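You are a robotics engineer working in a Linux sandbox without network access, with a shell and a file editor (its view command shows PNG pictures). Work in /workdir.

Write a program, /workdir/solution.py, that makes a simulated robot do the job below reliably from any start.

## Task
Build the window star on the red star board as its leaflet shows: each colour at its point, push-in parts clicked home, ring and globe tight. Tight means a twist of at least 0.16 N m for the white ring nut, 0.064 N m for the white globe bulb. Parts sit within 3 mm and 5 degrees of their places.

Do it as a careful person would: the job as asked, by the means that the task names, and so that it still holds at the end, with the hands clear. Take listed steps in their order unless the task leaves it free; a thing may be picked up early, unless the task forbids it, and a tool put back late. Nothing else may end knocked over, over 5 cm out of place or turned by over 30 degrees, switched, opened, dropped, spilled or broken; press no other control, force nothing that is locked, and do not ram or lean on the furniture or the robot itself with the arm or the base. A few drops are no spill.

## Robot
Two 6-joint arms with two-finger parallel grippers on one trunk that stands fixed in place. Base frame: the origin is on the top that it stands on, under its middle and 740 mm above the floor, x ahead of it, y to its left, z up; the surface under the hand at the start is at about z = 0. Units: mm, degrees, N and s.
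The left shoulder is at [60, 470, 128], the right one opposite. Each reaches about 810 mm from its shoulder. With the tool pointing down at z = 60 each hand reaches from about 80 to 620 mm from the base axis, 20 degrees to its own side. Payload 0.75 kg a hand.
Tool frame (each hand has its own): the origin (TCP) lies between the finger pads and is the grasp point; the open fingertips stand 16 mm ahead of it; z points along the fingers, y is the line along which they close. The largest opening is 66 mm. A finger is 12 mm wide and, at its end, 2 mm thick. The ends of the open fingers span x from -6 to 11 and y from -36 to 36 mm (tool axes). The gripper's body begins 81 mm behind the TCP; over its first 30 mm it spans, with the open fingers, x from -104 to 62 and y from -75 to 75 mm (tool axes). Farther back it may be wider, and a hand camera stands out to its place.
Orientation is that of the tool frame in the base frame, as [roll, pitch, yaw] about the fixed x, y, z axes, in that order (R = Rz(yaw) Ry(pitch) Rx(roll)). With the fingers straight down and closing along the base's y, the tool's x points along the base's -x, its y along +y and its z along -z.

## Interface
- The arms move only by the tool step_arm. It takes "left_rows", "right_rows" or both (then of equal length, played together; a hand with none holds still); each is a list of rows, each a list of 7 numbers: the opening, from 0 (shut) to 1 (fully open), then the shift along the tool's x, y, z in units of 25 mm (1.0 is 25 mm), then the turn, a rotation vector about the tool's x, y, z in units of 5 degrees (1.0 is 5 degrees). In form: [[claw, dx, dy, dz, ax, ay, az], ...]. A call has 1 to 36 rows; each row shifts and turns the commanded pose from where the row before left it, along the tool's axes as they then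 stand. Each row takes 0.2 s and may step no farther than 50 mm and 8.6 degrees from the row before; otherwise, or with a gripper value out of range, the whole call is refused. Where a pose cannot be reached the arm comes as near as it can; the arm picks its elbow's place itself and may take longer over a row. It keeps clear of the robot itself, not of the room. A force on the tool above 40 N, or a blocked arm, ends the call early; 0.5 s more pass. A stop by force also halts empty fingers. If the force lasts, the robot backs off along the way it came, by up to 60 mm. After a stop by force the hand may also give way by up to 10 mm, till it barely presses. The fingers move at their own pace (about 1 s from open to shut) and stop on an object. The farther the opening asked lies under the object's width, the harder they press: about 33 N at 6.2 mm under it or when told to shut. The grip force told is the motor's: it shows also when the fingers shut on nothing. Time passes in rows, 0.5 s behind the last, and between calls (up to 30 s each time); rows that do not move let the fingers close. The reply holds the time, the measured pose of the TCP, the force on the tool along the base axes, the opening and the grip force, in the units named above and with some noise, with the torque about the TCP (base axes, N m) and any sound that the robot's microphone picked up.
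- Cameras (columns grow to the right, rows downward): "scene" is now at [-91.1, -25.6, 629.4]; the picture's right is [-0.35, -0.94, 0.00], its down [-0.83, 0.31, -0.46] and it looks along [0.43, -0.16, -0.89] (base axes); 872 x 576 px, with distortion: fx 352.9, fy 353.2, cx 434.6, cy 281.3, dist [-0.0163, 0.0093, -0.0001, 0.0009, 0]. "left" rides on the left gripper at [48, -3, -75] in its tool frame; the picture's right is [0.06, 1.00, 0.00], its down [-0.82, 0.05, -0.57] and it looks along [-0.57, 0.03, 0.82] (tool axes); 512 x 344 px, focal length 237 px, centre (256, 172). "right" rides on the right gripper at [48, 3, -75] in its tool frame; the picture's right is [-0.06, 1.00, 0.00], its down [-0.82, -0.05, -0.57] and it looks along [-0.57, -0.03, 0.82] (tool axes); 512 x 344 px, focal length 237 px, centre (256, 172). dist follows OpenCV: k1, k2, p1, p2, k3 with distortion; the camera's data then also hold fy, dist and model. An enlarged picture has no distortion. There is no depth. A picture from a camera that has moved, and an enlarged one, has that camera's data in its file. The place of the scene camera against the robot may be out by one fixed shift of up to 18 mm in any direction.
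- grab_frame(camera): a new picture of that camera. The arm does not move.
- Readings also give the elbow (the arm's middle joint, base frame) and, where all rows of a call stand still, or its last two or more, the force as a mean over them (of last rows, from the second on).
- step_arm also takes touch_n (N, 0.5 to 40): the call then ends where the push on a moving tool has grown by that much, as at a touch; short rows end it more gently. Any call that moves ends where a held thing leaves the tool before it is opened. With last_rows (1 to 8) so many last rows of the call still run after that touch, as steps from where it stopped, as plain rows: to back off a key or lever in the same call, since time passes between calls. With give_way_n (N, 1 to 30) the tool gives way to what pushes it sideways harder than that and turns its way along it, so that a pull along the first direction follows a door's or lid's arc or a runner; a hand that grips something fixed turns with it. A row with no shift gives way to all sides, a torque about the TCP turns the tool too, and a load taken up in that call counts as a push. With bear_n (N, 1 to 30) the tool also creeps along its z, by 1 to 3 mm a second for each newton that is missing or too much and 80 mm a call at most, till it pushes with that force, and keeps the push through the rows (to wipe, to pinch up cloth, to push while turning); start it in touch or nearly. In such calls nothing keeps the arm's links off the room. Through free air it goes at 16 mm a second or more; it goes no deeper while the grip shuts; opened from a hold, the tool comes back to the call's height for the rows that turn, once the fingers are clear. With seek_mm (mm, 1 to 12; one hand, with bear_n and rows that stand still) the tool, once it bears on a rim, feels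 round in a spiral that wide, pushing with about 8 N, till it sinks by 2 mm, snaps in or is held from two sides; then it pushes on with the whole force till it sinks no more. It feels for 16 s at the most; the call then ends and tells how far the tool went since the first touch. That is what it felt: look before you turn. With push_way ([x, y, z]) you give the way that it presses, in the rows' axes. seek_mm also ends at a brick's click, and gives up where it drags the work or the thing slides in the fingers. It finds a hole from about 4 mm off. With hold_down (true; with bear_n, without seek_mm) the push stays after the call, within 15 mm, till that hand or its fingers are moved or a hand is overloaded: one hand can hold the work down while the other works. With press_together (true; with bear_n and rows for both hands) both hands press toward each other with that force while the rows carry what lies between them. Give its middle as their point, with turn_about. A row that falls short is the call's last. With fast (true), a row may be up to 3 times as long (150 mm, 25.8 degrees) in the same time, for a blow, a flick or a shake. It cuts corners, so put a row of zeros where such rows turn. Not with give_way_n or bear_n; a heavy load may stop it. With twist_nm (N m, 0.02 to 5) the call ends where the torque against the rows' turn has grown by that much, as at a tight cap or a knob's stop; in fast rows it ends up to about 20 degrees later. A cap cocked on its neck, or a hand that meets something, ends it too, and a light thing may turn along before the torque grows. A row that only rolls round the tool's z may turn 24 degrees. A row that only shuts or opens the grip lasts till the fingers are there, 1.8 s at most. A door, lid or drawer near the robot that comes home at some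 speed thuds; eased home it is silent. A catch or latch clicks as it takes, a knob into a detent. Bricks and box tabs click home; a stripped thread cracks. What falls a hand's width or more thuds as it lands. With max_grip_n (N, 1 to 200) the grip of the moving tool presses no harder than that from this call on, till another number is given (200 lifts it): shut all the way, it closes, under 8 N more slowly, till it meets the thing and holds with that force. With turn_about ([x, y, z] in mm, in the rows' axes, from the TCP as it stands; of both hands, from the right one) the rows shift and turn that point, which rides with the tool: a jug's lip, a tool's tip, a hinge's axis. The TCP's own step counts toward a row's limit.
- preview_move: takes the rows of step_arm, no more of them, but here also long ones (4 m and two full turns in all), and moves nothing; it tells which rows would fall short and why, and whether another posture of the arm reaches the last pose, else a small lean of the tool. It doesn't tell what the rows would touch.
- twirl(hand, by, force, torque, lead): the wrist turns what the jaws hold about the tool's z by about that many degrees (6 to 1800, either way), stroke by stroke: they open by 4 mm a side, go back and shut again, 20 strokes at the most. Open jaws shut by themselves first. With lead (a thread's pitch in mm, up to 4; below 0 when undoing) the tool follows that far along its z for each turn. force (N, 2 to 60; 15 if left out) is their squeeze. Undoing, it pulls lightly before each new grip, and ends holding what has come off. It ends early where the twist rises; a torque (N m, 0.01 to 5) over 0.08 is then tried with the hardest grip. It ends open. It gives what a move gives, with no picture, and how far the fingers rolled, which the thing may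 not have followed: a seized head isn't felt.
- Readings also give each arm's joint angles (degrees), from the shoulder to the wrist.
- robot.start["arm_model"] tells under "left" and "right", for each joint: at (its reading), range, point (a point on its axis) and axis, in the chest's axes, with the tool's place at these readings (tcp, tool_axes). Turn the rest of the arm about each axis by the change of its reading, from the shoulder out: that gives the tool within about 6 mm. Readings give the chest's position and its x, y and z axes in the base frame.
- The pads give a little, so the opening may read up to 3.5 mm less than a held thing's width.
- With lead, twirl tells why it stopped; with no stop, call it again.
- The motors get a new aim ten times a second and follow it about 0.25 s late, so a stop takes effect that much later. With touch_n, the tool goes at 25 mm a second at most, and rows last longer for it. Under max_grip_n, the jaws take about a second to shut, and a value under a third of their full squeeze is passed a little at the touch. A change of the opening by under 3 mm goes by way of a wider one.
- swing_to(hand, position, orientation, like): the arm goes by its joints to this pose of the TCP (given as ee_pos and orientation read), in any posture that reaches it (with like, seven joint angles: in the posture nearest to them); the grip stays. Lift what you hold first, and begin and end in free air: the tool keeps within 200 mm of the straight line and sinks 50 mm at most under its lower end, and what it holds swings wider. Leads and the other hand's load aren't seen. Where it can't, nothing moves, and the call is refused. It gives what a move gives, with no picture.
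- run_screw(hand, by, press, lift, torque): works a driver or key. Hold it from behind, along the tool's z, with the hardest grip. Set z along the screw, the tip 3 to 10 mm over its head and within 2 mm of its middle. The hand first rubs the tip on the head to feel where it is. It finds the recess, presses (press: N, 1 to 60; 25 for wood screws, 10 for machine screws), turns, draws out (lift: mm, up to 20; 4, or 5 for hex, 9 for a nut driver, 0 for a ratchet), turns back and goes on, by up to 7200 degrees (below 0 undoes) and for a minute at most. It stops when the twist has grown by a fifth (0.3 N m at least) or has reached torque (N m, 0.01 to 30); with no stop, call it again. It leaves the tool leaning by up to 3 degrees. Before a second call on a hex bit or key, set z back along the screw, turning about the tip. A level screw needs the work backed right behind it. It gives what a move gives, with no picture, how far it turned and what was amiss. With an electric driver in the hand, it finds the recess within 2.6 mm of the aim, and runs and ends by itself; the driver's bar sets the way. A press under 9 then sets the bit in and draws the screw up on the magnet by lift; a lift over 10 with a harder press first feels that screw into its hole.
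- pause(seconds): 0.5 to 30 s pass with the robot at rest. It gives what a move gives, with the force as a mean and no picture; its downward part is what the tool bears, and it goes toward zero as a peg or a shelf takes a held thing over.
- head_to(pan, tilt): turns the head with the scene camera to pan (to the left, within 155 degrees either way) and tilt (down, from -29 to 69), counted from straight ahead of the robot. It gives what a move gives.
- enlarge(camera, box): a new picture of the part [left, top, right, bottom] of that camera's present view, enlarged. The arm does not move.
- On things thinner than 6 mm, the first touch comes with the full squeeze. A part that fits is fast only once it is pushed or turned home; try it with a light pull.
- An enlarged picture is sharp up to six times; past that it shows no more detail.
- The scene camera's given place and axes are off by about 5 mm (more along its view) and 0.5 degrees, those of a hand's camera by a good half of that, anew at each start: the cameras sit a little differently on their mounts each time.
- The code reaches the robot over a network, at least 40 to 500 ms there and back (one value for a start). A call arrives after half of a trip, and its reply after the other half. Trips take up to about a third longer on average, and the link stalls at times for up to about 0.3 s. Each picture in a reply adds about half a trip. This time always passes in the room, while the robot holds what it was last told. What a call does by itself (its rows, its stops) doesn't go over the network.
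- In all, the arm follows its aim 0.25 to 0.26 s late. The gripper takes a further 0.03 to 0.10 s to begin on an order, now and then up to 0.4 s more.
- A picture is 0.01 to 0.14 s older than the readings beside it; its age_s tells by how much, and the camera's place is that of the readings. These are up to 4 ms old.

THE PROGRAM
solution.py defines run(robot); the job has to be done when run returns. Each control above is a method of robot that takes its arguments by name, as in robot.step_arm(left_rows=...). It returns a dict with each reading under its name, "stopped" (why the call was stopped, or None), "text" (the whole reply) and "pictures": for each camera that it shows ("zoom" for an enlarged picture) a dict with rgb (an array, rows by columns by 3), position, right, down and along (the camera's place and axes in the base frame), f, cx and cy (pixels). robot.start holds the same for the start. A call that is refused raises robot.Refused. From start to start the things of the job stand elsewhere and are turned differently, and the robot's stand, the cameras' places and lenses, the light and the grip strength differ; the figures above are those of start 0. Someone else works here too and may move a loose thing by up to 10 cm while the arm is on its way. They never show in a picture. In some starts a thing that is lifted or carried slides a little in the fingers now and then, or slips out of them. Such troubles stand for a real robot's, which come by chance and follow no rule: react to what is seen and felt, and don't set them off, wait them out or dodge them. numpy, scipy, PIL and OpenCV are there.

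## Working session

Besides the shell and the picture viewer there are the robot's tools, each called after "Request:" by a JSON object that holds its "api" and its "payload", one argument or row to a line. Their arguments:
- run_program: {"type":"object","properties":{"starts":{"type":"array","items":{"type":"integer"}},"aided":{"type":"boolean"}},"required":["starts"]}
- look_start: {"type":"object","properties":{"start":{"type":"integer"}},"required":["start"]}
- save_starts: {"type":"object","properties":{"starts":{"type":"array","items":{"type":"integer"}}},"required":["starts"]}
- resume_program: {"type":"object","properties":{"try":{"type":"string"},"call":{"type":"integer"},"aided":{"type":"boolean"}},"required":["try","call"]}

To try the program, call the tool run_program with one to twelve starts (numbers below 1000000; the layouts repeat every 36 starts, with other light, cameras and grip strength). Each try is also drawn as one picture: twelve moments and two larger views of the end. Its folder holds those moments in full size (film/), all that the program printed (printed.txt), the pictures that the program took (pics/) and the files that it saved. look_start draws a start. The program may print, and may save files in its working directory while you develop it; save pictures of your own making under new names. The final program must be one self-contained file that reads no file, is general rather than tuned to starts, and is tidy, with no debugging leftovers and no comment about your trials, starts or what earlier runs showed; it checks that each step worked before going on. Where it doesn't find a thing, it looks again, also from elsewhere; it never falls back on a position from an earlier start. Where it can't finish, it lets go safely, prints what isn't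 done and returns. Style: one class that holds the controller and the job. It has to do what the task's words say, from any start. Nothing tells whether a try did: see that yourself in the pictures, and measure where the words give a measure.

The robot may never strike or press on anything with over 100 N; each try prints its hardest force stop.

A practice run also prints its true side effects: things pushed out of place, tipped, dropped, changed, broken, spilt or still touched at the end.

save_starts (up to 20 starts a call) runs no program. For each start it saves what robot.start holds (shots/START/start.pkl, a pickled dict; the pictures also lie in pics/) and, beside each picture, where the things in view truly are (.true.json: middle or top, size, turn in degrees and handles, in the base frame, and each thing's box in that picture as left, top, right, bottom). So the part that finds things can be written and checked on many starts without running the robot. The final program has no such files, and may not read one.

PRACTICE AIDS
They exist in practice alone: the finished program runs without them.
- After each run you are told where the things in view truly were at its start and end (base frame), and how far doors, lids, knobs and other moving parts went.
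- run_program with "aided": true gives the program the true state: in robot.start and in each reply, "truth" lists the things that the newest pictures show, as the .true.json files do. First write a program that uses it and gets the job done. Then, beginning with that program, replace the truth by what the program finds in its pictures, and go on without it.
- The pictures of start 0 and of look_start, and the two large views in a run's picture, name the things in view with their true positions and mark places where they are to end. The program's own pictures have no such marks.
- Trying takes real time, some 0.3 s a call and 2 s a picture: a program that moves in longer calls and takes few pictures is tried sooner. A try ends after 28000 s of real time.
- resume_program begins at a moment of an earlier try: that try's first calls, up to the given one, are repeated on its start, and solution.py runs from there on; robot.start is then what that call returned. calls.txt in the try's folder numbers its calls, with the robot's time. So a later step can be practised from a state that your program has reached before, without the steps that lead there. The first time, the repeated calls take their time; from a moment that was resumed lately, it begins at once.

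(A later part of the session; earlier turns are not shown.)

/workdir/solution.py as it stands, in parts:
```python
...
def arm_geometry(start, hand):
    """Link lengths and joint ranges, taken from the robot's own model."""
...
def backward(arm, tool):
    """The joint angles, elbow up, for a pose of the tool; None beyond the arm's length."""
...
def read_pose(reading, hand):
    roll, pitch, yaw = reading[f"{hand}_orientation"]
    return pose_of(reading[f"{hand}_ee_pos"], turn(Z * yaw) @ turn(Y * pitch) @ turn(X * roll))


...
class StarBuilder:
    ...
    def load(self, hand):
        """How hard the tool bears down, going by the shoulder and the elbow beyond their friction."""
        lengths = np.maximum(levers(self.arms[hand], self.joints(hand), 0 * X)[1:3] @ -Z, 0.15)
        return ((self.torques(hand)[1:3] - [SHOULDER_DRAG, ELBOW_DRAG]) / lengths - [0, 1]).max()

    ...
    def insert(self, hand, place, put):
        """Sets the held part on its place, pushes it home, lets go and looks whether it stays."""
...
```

```bash
cd /workdir && cat > exp/t4.py <<'EOF'
import pickle,glob,sys
sys.path.insert(0,'.')
import numpy as np
np.set_printoptions(precision=1,suppress=True,linewidth=200)
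import solution as S
rows=[]
for p in sorted(glob.glob('shots/*/start.pkl'),key=lambda s:int(s.split('/')[1])):
    st=pickle.load(open(p,'rb'))
    n=int(p.split('/')[1])
    out=[]
    for h in ('left','right'):
        a=S.arm_geometry(st,h); r=S.read_pose(st,h)
        j=S.backward(a,r)
        q=np.delete(np.array(st[h+'_joint angles']),2)
        out.append((round(a['upper'],1),round(a['crook'],1),round(a['fore'],1),round(a['hand'],1),None if j is None else round(float(np.abs(j-q).max()),1)))
    if n>=148 or any(o[-1] is None or o[-1]>1 for o in out): print(n,out)
st=pickle.load(open('shots/148/start.pkl','rb'))
for k,v in st.items():
    if k not in('pictures',): print(k,v)
EOF
python exp/t4.py; cat runs/040_start148/printed.txt
```

```text
148 [(np.float64(305.9), 11.2, np.float64(300.0), np.float64(199.8), None), (np.float64(305.9), 11.2, np.float64(300.1), np.float64(199.7), 0.1)]
156 [(np.float64(305.9), 11.2, np.float64(299.9), np.float64(199.7), 0.1), (np.float64(305.9), 11.2, np.float64(299.9), np.float64(199.7), 0.1)]
157 [(np.float64(305.9), 11.2, np.float64(300.0), np.float64(199.7), 0.1), (np.float64(305.9), 11.2, np.float64(300.0), np.float64(199.8), 0.1)]
158 [(np.float64(305.8), 11.2, np.float64(300.0), np.float64(199.7), 0.1), (np.float64(305.9), 11.2, np.float64(300.1), np.float64(199.7), 0.1)]
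159 [(np.float64(305.9), 11.2, np.float64(300.0), np.float64(199.7), 0.7), (np.float64(305.9), 11.2, np.float64(300.0), np.float64(199.7), 0.1)]
160 [(np.float64(305.8), 11.2, np.float64(300.0), np.float64(199.7), 0.1), (np.float64(305.9), 11.2, np.float64(300.0), np.float64(199.7), 0.1)]
161 [(np.float64(305.8), 11.2, np.float64(300.0), np.float64(199.7), 0.1), (np.float64(305.9), 11.2, np.float64(300.1), np.float64(199.7), 0.1)]
162 [(np.float64(305.9), 11.2, np.float64(299.9), np.float64(199.7), 0.1), (np.float64(305.9), 11.2, np.float64(300.1), np.float64(199.7), 0.1)]
163 [(np.float64(305.9), 11.2, np.float64(300.0), np.float64(199.8), 0.1), (np.float64(305.8), 11.2, np.float64(299.9), np.float64(199.7), 0.1)]
164 [(np.float64(305.9), 11.2, np.float64(300.1), np.float64(199.7), 0.1), (np.float64(305.9), 11.2, np.float64(299.9), np.float64(199.8), 0.1)]
165 [(np.float64(305.8), 11.2, np.float64(300.1), np.float64(199.8), 0.1), (np.float64(305.9), 11.2, np.float64(300.0), np.float64(199.8), 0.1)]
166 [(np.float64(305.9), 11.2, np.float64(299.9), np.float64(199.7), 0.1), (np.float64(305.9), 11.2, np.float64(300.0), np.float64(199.7), 0.1)]
167 [(np.float64(305.9), 11.2, np.float64(300.0), np.float64(199.7), 0.1), (np.float64(305.8), 11.2, np.float64(300.0), np.float64(199.7), 0.1)]
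168 [(np.float64(305.9), 11.2, np.float64(300.0), np.float64(199.7), 0.1), (np.float64(305.9), 11.2, np.float64(300.0), np.float64(199.7), 0.1)]
169 [(np.float64(305.9), 11.2, np.float64(300.1), np.float64(199.7), 0.1), (np.float64(305.9), 11.2, np.float64(300.0), np.float64(199.7), 0.1)]
170 [(np.float64(305.8), 11.2, np.float64(300.0), np.float64(199.7), 0.1), (np.float64(305.9), 11.2, np.float64(300.0), np.float64(199.7), 0.1)]
171 [(np.float64(305.9), 11.2, np.float64(300.0), np.float64(199.8), 0.3), (np.float64(305.9), 11.2, np.float64(300.0), np.float64(199.8), 0.0)]
172 [(np.float64(305.8), 11.2, np.float64(300.1), np.float64(199.7), 0.1), (np.float64(305.9), 11.2, np.float64(300.0), np.float64(199.8), 0.1)]
173 [(np.float64(305.8), 11.2, np.float64(300.1), np.float64(199.7), 0.1), (np.float64(305.9), 11.2, np.float64(300.1), np.float64(199.7), 0.1)]
174 [(np.float64(305.9), 11.2, np.float64(299.9), np.float64(199.7), 0.1), (np.float64(305.9), 11.2, np.float64(300.0), np.float64(199.7), 0.1)]
stopped None
text clock: 0.0
left_ee_pos: [287.5, -5.4, 218.8]
left_orientation: [178.8, -0.6, 179.5]
left_wrist_force: [0.1, 0.4, -1.2]
left_moment: [-0.03, -0.02, 0.02]
left_gripper_width: 66.0
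left_finger_force: 0.0
left_joint angles: [64.4, 48.9, 0.0, 13.6, 0.1, 118.8, 63.9]
left_elbow: [174.9, 230.8, 280.1]
right_ee_pos: [251.8, -390.8, 296.5]
right_orientation: [-179.6, -0.8, -180.0]
right_wrist_force: [0.7, -0.1, 0.2]
right_moment: [0.02, 0.0, 0.02]
right_gripper_width: 66.0
right_finger_force: 0.0
right_joint angles: [22.5, -26.5, 0.0, 102.4, -0.1, 105.0, 22.4]
right_elbow: [-13.9, -501.0, 423.0]
chest position: [0.1, -0.2, 127.9]
chest axes: [[1.0, 0.0004, 0.0], [-0.0004, 1.0, 0.0], [0.0, 0.0, 1.0]]
head pan, tilt: [-11.8, 59.2]
clock 0.0
left_ee_pos [287.5, -5.4, 218.8]
left_orientation [178.8, -0.6, 179.5]
left_wrist_force [0.1, 0.4, -1.2]
left_moment [-0.03, -0.02, 0.02]
left_gripper_width 66.0
left_finger_force 0.0
left_joint angles [64.4, 48.9, 0.0, 13.6, 0.1, 118.8, 63.9]
left_elbow [174.9, 230.8, 280.1]
right_ee_pos [251.8, -390.8, 296.5]
right_orientation [-179.6, -0.8, -180.0]
right_wrist_force [0.7, -0.1, 0.2]
right_moment [0.02, 0.0, 0.02]
right_gripper_width 66.0
right_finger_force 0.0
right_joint angles [22.5, -26.5, 0.0, 102.4, -0.1, 105.0, 22.4]
right_elbow [-13.9, -501.0, 423.0]
chest position [0.1, -0.2, 127.9]
chest axes [[1.0, 0.0004, 0.0], [-0.0004, 1.0, 0.0], [0.0, 0.0, 1.0]]
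head pan, tilt [-11.8, 59.2]
arm_model {'left': {'at': [64.41, 48.94, 0.0, 13.62, 0.09, 118.78, 63.87], 'range': [[-175.0, 175.0], [-104.0, 70.0], [0.0, 0.0], [2.0, 178.0], [-175.0, 175.0], [-105.0, 126.0], [-175.0, 175.0]], 'point': [[60.0, 470.0, -48.0], [60.0, 470.0, 0.0], [60.0, 470.0, 0.0], [174.6, 230.7, 152.2], [251.3, 70.6, 244.3], [289.6, -9.4, 290.4], [288.4, -7.3, 185.7]], 'axis': [[0.0, 0.0, -1.0], [0.9019, 0.432, 0.0], [0.0, 0.0, 0.0], [0.9019, 0.432, 0.0], [-0.3834, 0.8004, -0.4607], [0.9022, 0.4313, -0.0014], [0.0114, -0.0206, 0.9997]], 'slides': [False, False, False, False, False, False, False], 'tcp': [287.4, -5.3, 90.7], 'tool_axes': [[-0.9999, 0.0092, 0.0108], [0.0094, 0.9997, 0.0205], [-0.0106, 0.0206, -0.9997]]}, 'right': {'at': [22.49, -26.47, 0.0, 102.38, -0.07, 105.04, 22.42], 'range': [[-175.0, 175.0], [-104.0, 70.0], [0.0, 0.0], [2.0, 178.0], [-175.0, 175.0], [-105.0, 126.0], [-175.0, 175.0]], 'point': [[60.0, -470.0, -48.0], [60.0, -470.0, 0.0], [60.0, -470.0, 0.0], [-14.3, -500.8, 295.1], [164.9, -426.5, 343.8], [254.6, -389.4, 368.1], [253.0, -390.2, 263.4]], 'axis': [[0.0, 0.0, 1.0], [-0.3826, 0.9239, 0.0], [0.0, 0.0, 0.0], [-0.3826, 0.9239, 0.0], [0.8961, 0.3711, 0.2434], [-0.3823, 0.924, -0.0012], [-0.0148, -0.0075, -0.9999]], 'slides': [False, False, False, False, False, False, False], 'tcp': [251.7, -390.9, 168.4], 'tool_axes': [[-0.9999, -0.0001, 0.014], [-0.0002, 1.0, -0.0075], [-0.014, -0.0075, -0.9999]]}}
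Traceback (most recent call last):
  File "solution.py", line 2282, in run
    StarBuilder(robot).build()
    ~~~~~~~~~~~^^^^^^^
  File "solution.py", line 1395, in __init__
    self.arms = {hand: new_arm(robot.start, hand) for hand in SIDE}
                       ~~~~~~~^^^^^^^^^^^^^^^^^^^
  File "solution.py", line 170, in new_arm
    arm["aim"] = forward(arm, backward(arm, read) + USUAL_SLACK)
                              ~~~~~~~~~~~~~~~~~~~~^~~~~~~~~~~~~
TypeError: unsupported operand type(s) for +: 'NoneType' and 'float'
```

```bash
cd /workdir && cat src/g_control.py
```

```text
# ---------------------------------------------------------------- the job

# What is raised where a step does not work out, or a picture cannot be made sense of.
TROUBLES = (RuntimeError, ValueError, cv2.error)


class StarBuilder:
    """The controller and the job."""

    def __init__(self, robot):
        self.robot = robot
        self.reading = robot.start
        self.arms = {hand: new_arm(robot.start, hand) for hand in SIDE}
        self.balance = {camera: np.ones(3) for camera in ("scene", *SIDE)}
        self.overview = None
        self.scene_fix = np.eye(4)
        self.bench = self.board = None
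        self.parts = []
        self.failed = []
        self.misses = 0
        self.last_seen = None
        self.lost = set()
        self.cleared = []
        self.heard = Counter()

    # ------------------------------------------------------------ moving

    def call(self, control, **arguments):
        try:
            reply = getattr(self.robot, control)(**arguments)
        except self.robot.Refused as refusal:
            raise RuntimeError(str(refusal)) from refusal
        self.heard.update(re.findall("[a-z]+", str(reply.get("heard") or "")))
        if "clock" in reply:
            self.reading = reply
            for hand, arm in self.arms.items():
                arm["read"] = read_pose(reply, hand)
        D.call(self, control, arguments, reply)  #dev
        return reply

    def joints(self, hand):
        return backward(self.arms[hand], self.arms[hand]["read"])

    def tool(self, hand):
        return tool_at(self.arms[hand], self.joints(hand))

    def width(self, hand):
        return self.reading[f"{hand}_gripper_width"]

    def torques(self, hand):
        """What the joints up to the elbow put out beyond holding the arm."""
        arm = self.arms[hand]
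        return -levers(arm, self.joints(hand), -Z * arm["hand"]) @ self.reading[f"{hand}_wrist_force"]

    def load(self, hand):
        """How hard the tool bears down, going by the shoulder and the elbow beyond their friction."""
        lengths = np.maximum(levers(self.arms[hand], self.joints(hand), 0 * X)[1:3] @ -Z, 0.15)
        return ((self.torques(hand)[1:3] - [SHOULDER_DRAG, ELBOW_DRAG]) / lengths - [0, 1]).max()

    def follow(self, hand, path, pace, free=True, rest=0, **options):
        """Drives the joints through a list of readings at up to `pace` mm a row.

        Each joint is aimed ahead by its friction. `free` says that the move ends in free air,
        where the slack of the joints can be measured anew.
        """
        arm, last = self.arms[hand], self.joints(hand)
        aims = [arm["aim"]]
        for joints in path:
            arm["lead"] = np.clip(arm["lead"] + (joints - last) / 0.1, -1, 1)
            start, end, last = aims[-1], forward(arm, joints + arm["slack"] + arm["lead"] * FRICTION), joints
            step = step_between(start, end)
            count = math.ceil(max(np.linalg.norm(step[:3]) / pace, np.linalg.norm(step[3:]) / 8.4, 1))
            aims += [moved(start, step * (k + 1) / count) for k in range(count)]
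        aims += aims[-1:] * rest
        for first in range(0, len(aims) - 1, 36):
            part = aims[first:first + 37]
            steps = [inverse(start) @ end for start, end in zip(part, part[1:])]
            rows = [np.r_[arm["opening"] / FULL_OPENING, step[:3, 3] / 25, turn_of(step) / 5].tolist()
                    for step in steps]
            stopped = self.call("step_arm", **{f"{hand}_rows": rows}, **options)["stopped"]
            if stopped:
                self.forget_aim(hand)
                raise RuntimeError(stopped)
        arm["aim"] = aims[-1]
        if free and self.load(hand) < 4:
            self.learn_slack(hand, last)

    def learn_slack(self, hand, wanted):
        arm = self.arms[hand]
        arm["slack"] = np.clip(arm["slack"] + wanted - self.joints(hand), USUAL_SLACK - 2, USUAL_SLACK + 2)
        self.forget_aim(hand)

    def forget_aim(self, hand):
        """Reckons the aim anew from where the arm rests."""
        arm = self.arms[hand]
        arm["aim"] = forward(arm, self.joints(hand) + arm["slack"] + arm["lead"] * FRICTION)

    def ease(self, hand):
        """Takes the push off where the tool stands."""
        arm = self.arms[hand]
        arm["lead"] = np.zeros(6)
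        for _ in range(3):
            joints, ahead = self.joints(hand), backward(arm, arm["aim"]) - self.joints(hand)
            ahead[1:3] = (arm["slack"] + self.torques(hand) / STIFFNESS)[1:3]
            arm["aim"] = forward(arm, joints + ahead)
            self.follow(hand, [joints], 15, free=False)
            if self.load(hand) < 0.5:
                return

    def move(self, hand, goal, pace=20, **options):
        """Moves the tool along a straight line."""
        start = self.tool(hand)
        step = step_between(start, goal)
        count = math.ceil(max(np.linalg.norm(step[:3]) / (0.8 * pace), np.linalg.norm(step[3:]) / 7, 1))
        path = [joints_for(self.arms[hand], moved(start, step * (k + 1) / count)) for k in range(count)]
        if any(joints is None for joints in path):
            raise RuntimeError("out of reach")
        self.follow(hand, path, pace, **options)

    def swing(self, hand, stops):
        """Moves the joints evenly from posture to posture."""
        arm, path = self.arms[hand], [self.joints(hand)]
        for stop in stops:
            poses = [forward(arm, joints) for joints in np.linspace(path[-1], stop, 9)]
            steps = np.array([step_between(first, second) for first, second in zip(poses, poses[1:])])
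            rows = max(np.linalg.norm(steps[:, :3], axis=1).max() / 4.5, np.linalg.norm(steps[:, 3:], axis=1).max())
            path += list(np.linspace(path[-1], stop, math.ceil(rows - 0.01) + 1)[1:])
        self.follow(hand, path[1:], 48, rest=1)

    def roll(self, hand, degrees, pace, rest=0, **options):
        """Turns the last joint alone; tells whether a twist stopped it."""
        arm, count = self.arms[hand], max(math.ceil(abs(degrees) / pace), 1)
        rows = [[arm["opening"] / FULL_OPENING, 0, 0, 0, 0, 0, angle / 5]
                for angle in [degrees / count] * count + [0] * rest]
        stopped = self.call("step_arm", **{f"{hand}_rows": rows}, **options)["stopped"]
        arm["aim"] = arm["read"] if stopped else arm["aim"] @ pose_of(0 * X, turn(Z * degrees))
        return bool(stopped)

    def room(self, without=None):
        """All that the hands have to keep clear of."""
        balls = [balls_of(part["kind"], part["pose"]) for part in self.parts if part is not without]
        posts = [(0, 0, 55, 700)]
        for arm in self.arms.values():
            x, y, _ = arm["shoulder"] + arm["errors"][9:12]
            posts += [(x, y, 106, 10), (x, y, 68, 80), (x, y, 50, 150)]
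        edge = [carry(self.bench, [LEAFLET_FOOT, LEAFLET_END, 0] + turn(Y * LEAFLET_LEAN) @ Z * up)
                for up in range(0, 310, 15)]
        studs = [carry(self.board, pin + Z * 30) for pin in (*PINS, 0 * X)]
        balls += [(*point, 7) for point in edge + studs] + [(*carry(self.board, (-40, y, 30)), 3) for y in (14, -14)]
        deck = self.board[2, 3] + (STAR_TOP if self.part_on(STAR_STEP) else BOARD_TOP)
        return {"bench": self.bench, "deck": deck, "posts": posts, "balls": np.vstack(balls), "failed": self.failed}

    def travel(self, hand, goal):
        """Takes the tool, and what it holds, to a pose by a clear way."""
        arm, joints = self.arms[hand], joints_for(self.arms[hand], goal)
        if joints is None:
            raise RuntimeError("out of reach")
        part = arm["part"]
        load = None if part is None else balls_of(part["kind"], arm["held"])
        opening = max(self.width(hand), arm["opening"])
        self.swing(hand, route(self.room(part), arm, self.joints(hand), joints, opening, load))

    def grip(self, hand, opening, squeeze=200):
        self.arms[hand]["opening"] = float(np.clip(opening, 0, FULL_OPENING))
        rows = [[self.arms[hand]["opening"] / FULL_OPENING, 0, 0, 0, 0, 0, 0]]
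        self.call("step_arm", **{f"{hand}_rows": rows}, max_grip_n=squeeze)

    def lower(self, hand, goal, point, tolerance, rounds=3, run_in=7):
        """Brings the tool down in short steps, steering a point that rides with it onto its place.

        The joints stick when they change direction, so they are kept going one way. It ends early
        where the tool is held up.
        """
        def miss():
            return carry(goal, point) - carry(self.tool(hand), point)

        for attempt in range(rounds):
            if attempt or -miss()[2] < run_in + 5:
                self.move(hand, shifted(goal, Z * (run_in + 11)))
            self.move(hand, shifted(goal, Z * run_in), 8, rest=1)
            for height in (*range(run_in - 2, 4, -2), 3.4, 2, 0.8, -0.2):
                if self.load(hand) > 4 or -miss()[2] > height + 11:
                    D.note('  HELD UP', miss(), self.load(hand))  #dev
                    return
                self.move(hand, shifted(self.tool(hand), miss() + Z * height), rest=1)
                D.note('  lower', miss(), self.load(hand))  #dev
                if height <= 2 and np.linalg.norm(miss()[:2]) < tolerance + 0.2 * attempt:
                    return

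    # ------------------------------------------------------------ looking

    def zoom(self, camera, view, centre, radius):
        """An enlarged picture of a ball round a point."""
        size = np.array(view["rgb"].shape[1::-1])
        pixels = project(view, centre + radius * np.r_[view["pose"][:3, :2].T, -view["pose"][:3, :2].T])
        half = size / 2 * np.clip((np.ptp(pixels, axis=0) / size).max(), 1 / 6, 1)
        middle = np.clip(project(view, centre), half, size - half)
        box = [round(value) for value in (*(middle - half), *(middle + half))]
        return self.call("enlarge", camera=camera, box=box)["pictures"]["zoom"]

    def turn_head(self, pan, tilt):
        self.call("head_to", pan=pan, tilt=tilt)
        self.overview = self.call("grab_frame", camera="scene")["pictures"]["scene"]

    def scene_view(self, centre, radius):
        wide = make_view(self.overview, self.scene_fix @ picture_pose(self.overview))
        picture = self.zoom("scene", wide, centre, radius)
        return make_view(picture, self.scene_fix @ picture_pose(picture), self.balance["scene"])

    def hand_view(self, hand, centre=None, radius=None):
        """A picture from a hand's camera, enlarged round a point if one is given."""
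        arm = self.arms[hand]
        if centre is None:
            picture = self.call("grab_frame", camera=hand)["pictures"][hand]
        else:
            wide = make_view(arm["picture"], self.tool(hand) @ true_mount(arm))
            picture = self.zoom(hand, wide, centre, radius)
        arm["read"] = shifted(picture_pose(picture), -arm["camera_shift"]) @ inverse(arm["mount"])
        view = make_view(picture, self.tool(hand) @ true_mount(arm), self.balance[hand])
        view["cover"] = finger_cover(view, self.tool(hand), self.width(hand))
        return view

    def rebalance(self, camera, view):
        gains = white_balance(view["rgb"])
        if gains is not None:
            self.balance[camera] = self.balance[camera] * gains
            view.update(rgb=view["rgb"] * gains.astype(np.float32), maps={})

    def find_board(self):
        """Turns the head until the board is found."""
        if self.board is not None: return  #dev
        for pan, tilt in ((-15, 52), (5, 45), (-40, 45), (40, 55), (-75, 55)):
            self.turn_head(pan, tilt)
            if self.locate_board():
                return
        raise RuntimeError("the star board is not in sight")

    def locate_board(self):
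        """Measures the board in the head's present view and levels the camera by it; tells whether it was there."""
        view = make_view(self.overview, picture_pose(self.overview))
        self.rebalance("scene", view)
        patches = blobs(cv2.morphologyEx(colour_map(view, "board"), cv2.MORPH_CLOSE, np.ones((3, 3))) > 0.5, 300)
        for patch in patches[:3]:
            centre = on_level(view, patch, BOARD_TOP).mean(axis=0)
            close = self.scene_view(centre, 170)
            self.rebalance("scene", close)
            found = max((fit([close], BOARD, pose_of(centre - Z * BOARD_TOP, turn(Z * yaw)), [20, 20, 20, 1, 1, 15],
                             [8, 6, 4, 2, 1, 1]) for yaw in (0, -20, 20)), key=lambda found: found["count"])
            if found["share"] < 0.5:
                continue
            views = [close] + [self.scene_view(carry(found["pose"], Y * side), 190) for side in (300, -300)]
            found = fit(views, BOARD_AND_MAT, found["pose"], [20, 20, 20, 1, 1, 3], [4, 2, 1, 1, 0.6, 0.6])
            self.bench = self.board = pose_of(found["pose"][:3, 3] * [1, 1, 0], turn(Z * bearing(found["pose"][:3, 0])))
            self.scene_fix, self.last_seen = self.board @ inverse(found["pose"]), self.board[:3, 3]
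            self.arms["right"]["wall"] = carry(self.bench, (-350, WALL, 0))[1]
            D.note('board', found["pose"][:3, 3], turn_of(found["pose"]), found["share"])  #dev
            return True
        return False

    def follow_board(self):
        """Looks whether the board has been shifted or lifted, and goes on from where it lies now."""
        star = self.part_on(STAR_STEP)
        shape, pose = (SHAPES["star"], star["pose"]) if star else (BOARD, self.board)
        view = self.scene_view(pose[:3, 3], 150)
        cover_parts(view, self.parts, 2)
        found = fit_widely(view, shape, pose, [10, 10, 10, 3, 3, 5], 30)
        change = found["pose"] @ inverse(pose)
        D.note('follow', step_between(pose, found["pose"]), found["share"], np.linalg.norm(carry(found["pose"], PINS) - carry(pose, PINS), axis=1).max()); D.dump('follow_star', view, pose=found["pose"], shape=shape)  #dev
        if found["share"] > 0.65 and np.linalg.norm(carry(found["pose"], PINS) - carry(pose, PINS), axis=1).max() > 6:
            self.board = change @ self.board
            for part in self.parts:
                part["pose"] = change @ part["pose"] if part["placed"] else part["pose"]

    def sight_board(self, hand, view, reach=0):
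        """Where this hand's camera sees the board, which may seem up to `reach` off; None if it does not."""
        arm, doubt = self.arms[hand], np.array([3, 3, 3, 0.7, 0.7, 0.7])
        found = fit([view], BOARD, self.board, doubt, [2, 1, 0.6, 0.6])
        if reach:
            found = fit_widely(view, BOARD, self.board, 6 * doubt, reach)
        D.note('sight', step_between(self.board, found["pose"]), found["share"], found["count"])  #dev
        if found["share"] < 0.65 or found["count"] < 30:
            return None
        seen = inverse(view["pose"]) @ found["pose"]
        arm["sightings"].append({"joints": self.joints(hand), "seen": seen, "target": self.board,
                                 "weight": weight_of(found, [0.4, 0.4, 0.4, 0.15, 0.15, 0.15])})
        for _ in range(2):
            calibrate(arm)
        view["pose"] = self.tool(hand) @ true_mount(arm)
        return view["pose"] @ seen

    def sight_fingers(self, hand, view):
        """Measures where the camera sits on the hand."""
        arm = self.arms[hand]
        inside = dict(view, pose=true_mount(arm), cover=0 * view["cover"])
        found = fit([inside], finger_drawing(self.width(hand)), np.eye(4),
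                    [3, 3, 3, 0.3, 0.3, 0.3], [3, 2, 1, 0.5, 0.4])
        D.note('fingers', step_between(np.eye(4), found["pose"]), found["share"])  #dev
        if found["share"] > 0.6:
            seen = inverse(inside["pose"]) @ found["pose"]
            arm["sightings"].append({"joints": None, "seen": seen, "target": np.eye(4),
                                     "weight": weight_of(found, [0.2, 0.2, 0.2, 0.2, 0.2, 0.2])})
            calibrate(arm)
            view["pose"] = self.tool(hand) @ true_mount(arm)
            view["cover"] = finger_cover(view, self.tool(hand), self.width(hand))

    def calibrate_arm(self, hand):
        """Looks at the board from several sides."""
        arm = self.arms[hand]
        outward = bearing(self.board[:3, 3] - arm["shoulder"])
        beyond = max(np.linalg.norm((self.board[:3, 3] - arm["shoulder"])[:2]) - 500, 0)
        stands, seen = ((0, 150, 0, 0), (20, 125, 5, -70), (-30, 110, 0, 70), (130, 125, 20, 0)), 0
        for back, height, tilt, roll in 2 * stands:
            position = self.board[:3, 3] - heading(outward) * (back + 0.35 * beyond) + Z * height
            rotation = turn(Z * outward) @ turn(Y * -(tilt + 0.14 * beyond)) @ DOWN @ turn(Z * roll)
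            self.travel(hand, pose_of(position, rotation))
            view = self.hand_view(hand)
            self.rebalance(hand, view)
            self.sight_fingers(hand, view)
            seen += self.sight_board(hand, view, 75) is not None
            if seen == len(stands):
                return
        if seen < 2:
            arm.update(sightings=[], errors=0 * arm["errors"])
            raise RuntimeError(f"the {hand} hand's camera does not make out the board")

    def park(self, hand):
        """Takes an arm out of the head camera's sight and out of the other arm's way."""
        arm = self.arms[hand]
        goal = pose_of(arm["shoulder"] + [190, 0, 200], DOWN)
        if self.board is None:
            self.swing(hand, [joints_for(arm, goal)])
        elif np.abs(step_between(self.tool(hand), goal)).max() > 25:
            self.travel(hand, goal)

    def use(self, hand):
        self.park("left" if hand == "right" else "right")
        if not self.arms[hand]["sightings"]:
            self.calibrate_arm(hand)

    def loose(self, kind):
        return [part for part in self.parts if part["kind"] == kind and not part["placed"]]

    def doubts(self, part):
        """How often a grip has failed at this part's place."""
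        return sum(np.linalg.norm(carry(tool, PINCH) - part["pose"][:3, 3]) < 18 for tool in self.failed)

    def survey(self):
        """Looks the bench over with the head camera until all loose parts are accounted for."""
        for hand in self.arms:
            self.park(hand)
        self.parts = [part for part in self.parts if part["placed"]]
        wanted = Counter(place["kind"] for place in STEPS) - Counter(part["kind"] for part in self.parts)
        room, found, shift = self.room(), [], 25 * heading(140 * len(self.failed)) * bool(self.failed)
        for tile, radius in [((10, 290, 20), 240), *((tile, 140) for tile in TILES), ((0, 0, 20), 300)]:
            sure = [part for part in found if part["merit"] > 0.88]
            lacking = wanted - Counter(part["kind"] for part in sure)
            kinds = [kind for kind in lacking if (kind == "star") == (radius > 200)]
            if kinds:
                view = self.scene_view(carry(self.bench, tile) + shift, radius)
                D.dump('tile', view)  #dev
                seen = find_parts(room, view, kinds, self.parts + sure)
                for part in seen:
                    part["merit"] -= 0.1 * max(self.doubts(part) - 1, 0)
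                found = distinct(found + seen)
        for part in found:
            wanted[part["kind"]] -= 1
            if wanted[part["kind"]] >= 0 or part["merit"] > 0.88:
                self.parts.append(part)
        D.parts(self)  #dev

    def look_round(self, kind, point, distance, radius):
        """Looks for a part round a point with the nearer hand's camera; returns it, or None."""
        hand = "right" if point[1] < 60 else "left"
        tool = plan_look(self.room(), self.arms[hand], point, distance)
        if tool is None:
            return None
        self.use(hand)
        self.arms[hand]["opening"] = FULL_OPENING
        self.travel(hand, tool)
        view = self.hand_view(hand, point, radius)
        known = [part for part in self.parts if part["placed"] or part["kind"] != kind]
        seen = find_parts(self.room(), view, [kind], known)
        D.note('round', kind, point, [(round(p["merit"], 2), p["pose"][:3, 3], D.err(kind, p["pose"])) for p in seen]); D.dump('round_' + kind, view, pose=seen[0]["pose"] if seen else pose_of(point))  #dev
        return max(seen, key=lambda part: part["merit"] - np.linalg.norm(part["pose"][:3, 3] - point) / 200,
                   default=None)

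    def search(self, kind, last_seen):
        """Looks for a part with the head camera, then with the hands' cameras.

        If these have looked for it in vain before, another part is first moved out of the way.
        """
        def in_sight():
            return any(part["merit"] > 0.65 and self.doubts(part) < 3 for part in self.loose(kind))

        self.survey()
        self.follow_board()
        if not in_sight() and kind in self.lost and len(self.cleared) < 6:
            last_seen = self.uncover(kind)
            self.survey()
        if in_sight():
            return
        self.lost.add(kind)
        points = [carry(self.bench, (x, y, 20)) for x in (100, -50, -200) for y in range(-480, 400, 165)]
        for point in [last_seen, *sorted(points, key=lambda point: np.linalg.norm(point - last_seen))]:
            part = self.look_round(kind, point * [1, 1, 0] + Z * 25, 270, 125)
            if part and part["merit"] > 0.7:
                self.parts = [other for other in self.parts
                              if other["placed"] or not overlap(part, other, 20 if other["kind"] == kind else 12)]
                self.parts.append(part)
                if self.doubts(part) < 3 or part["merit"] > 0.88:
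                    return
```

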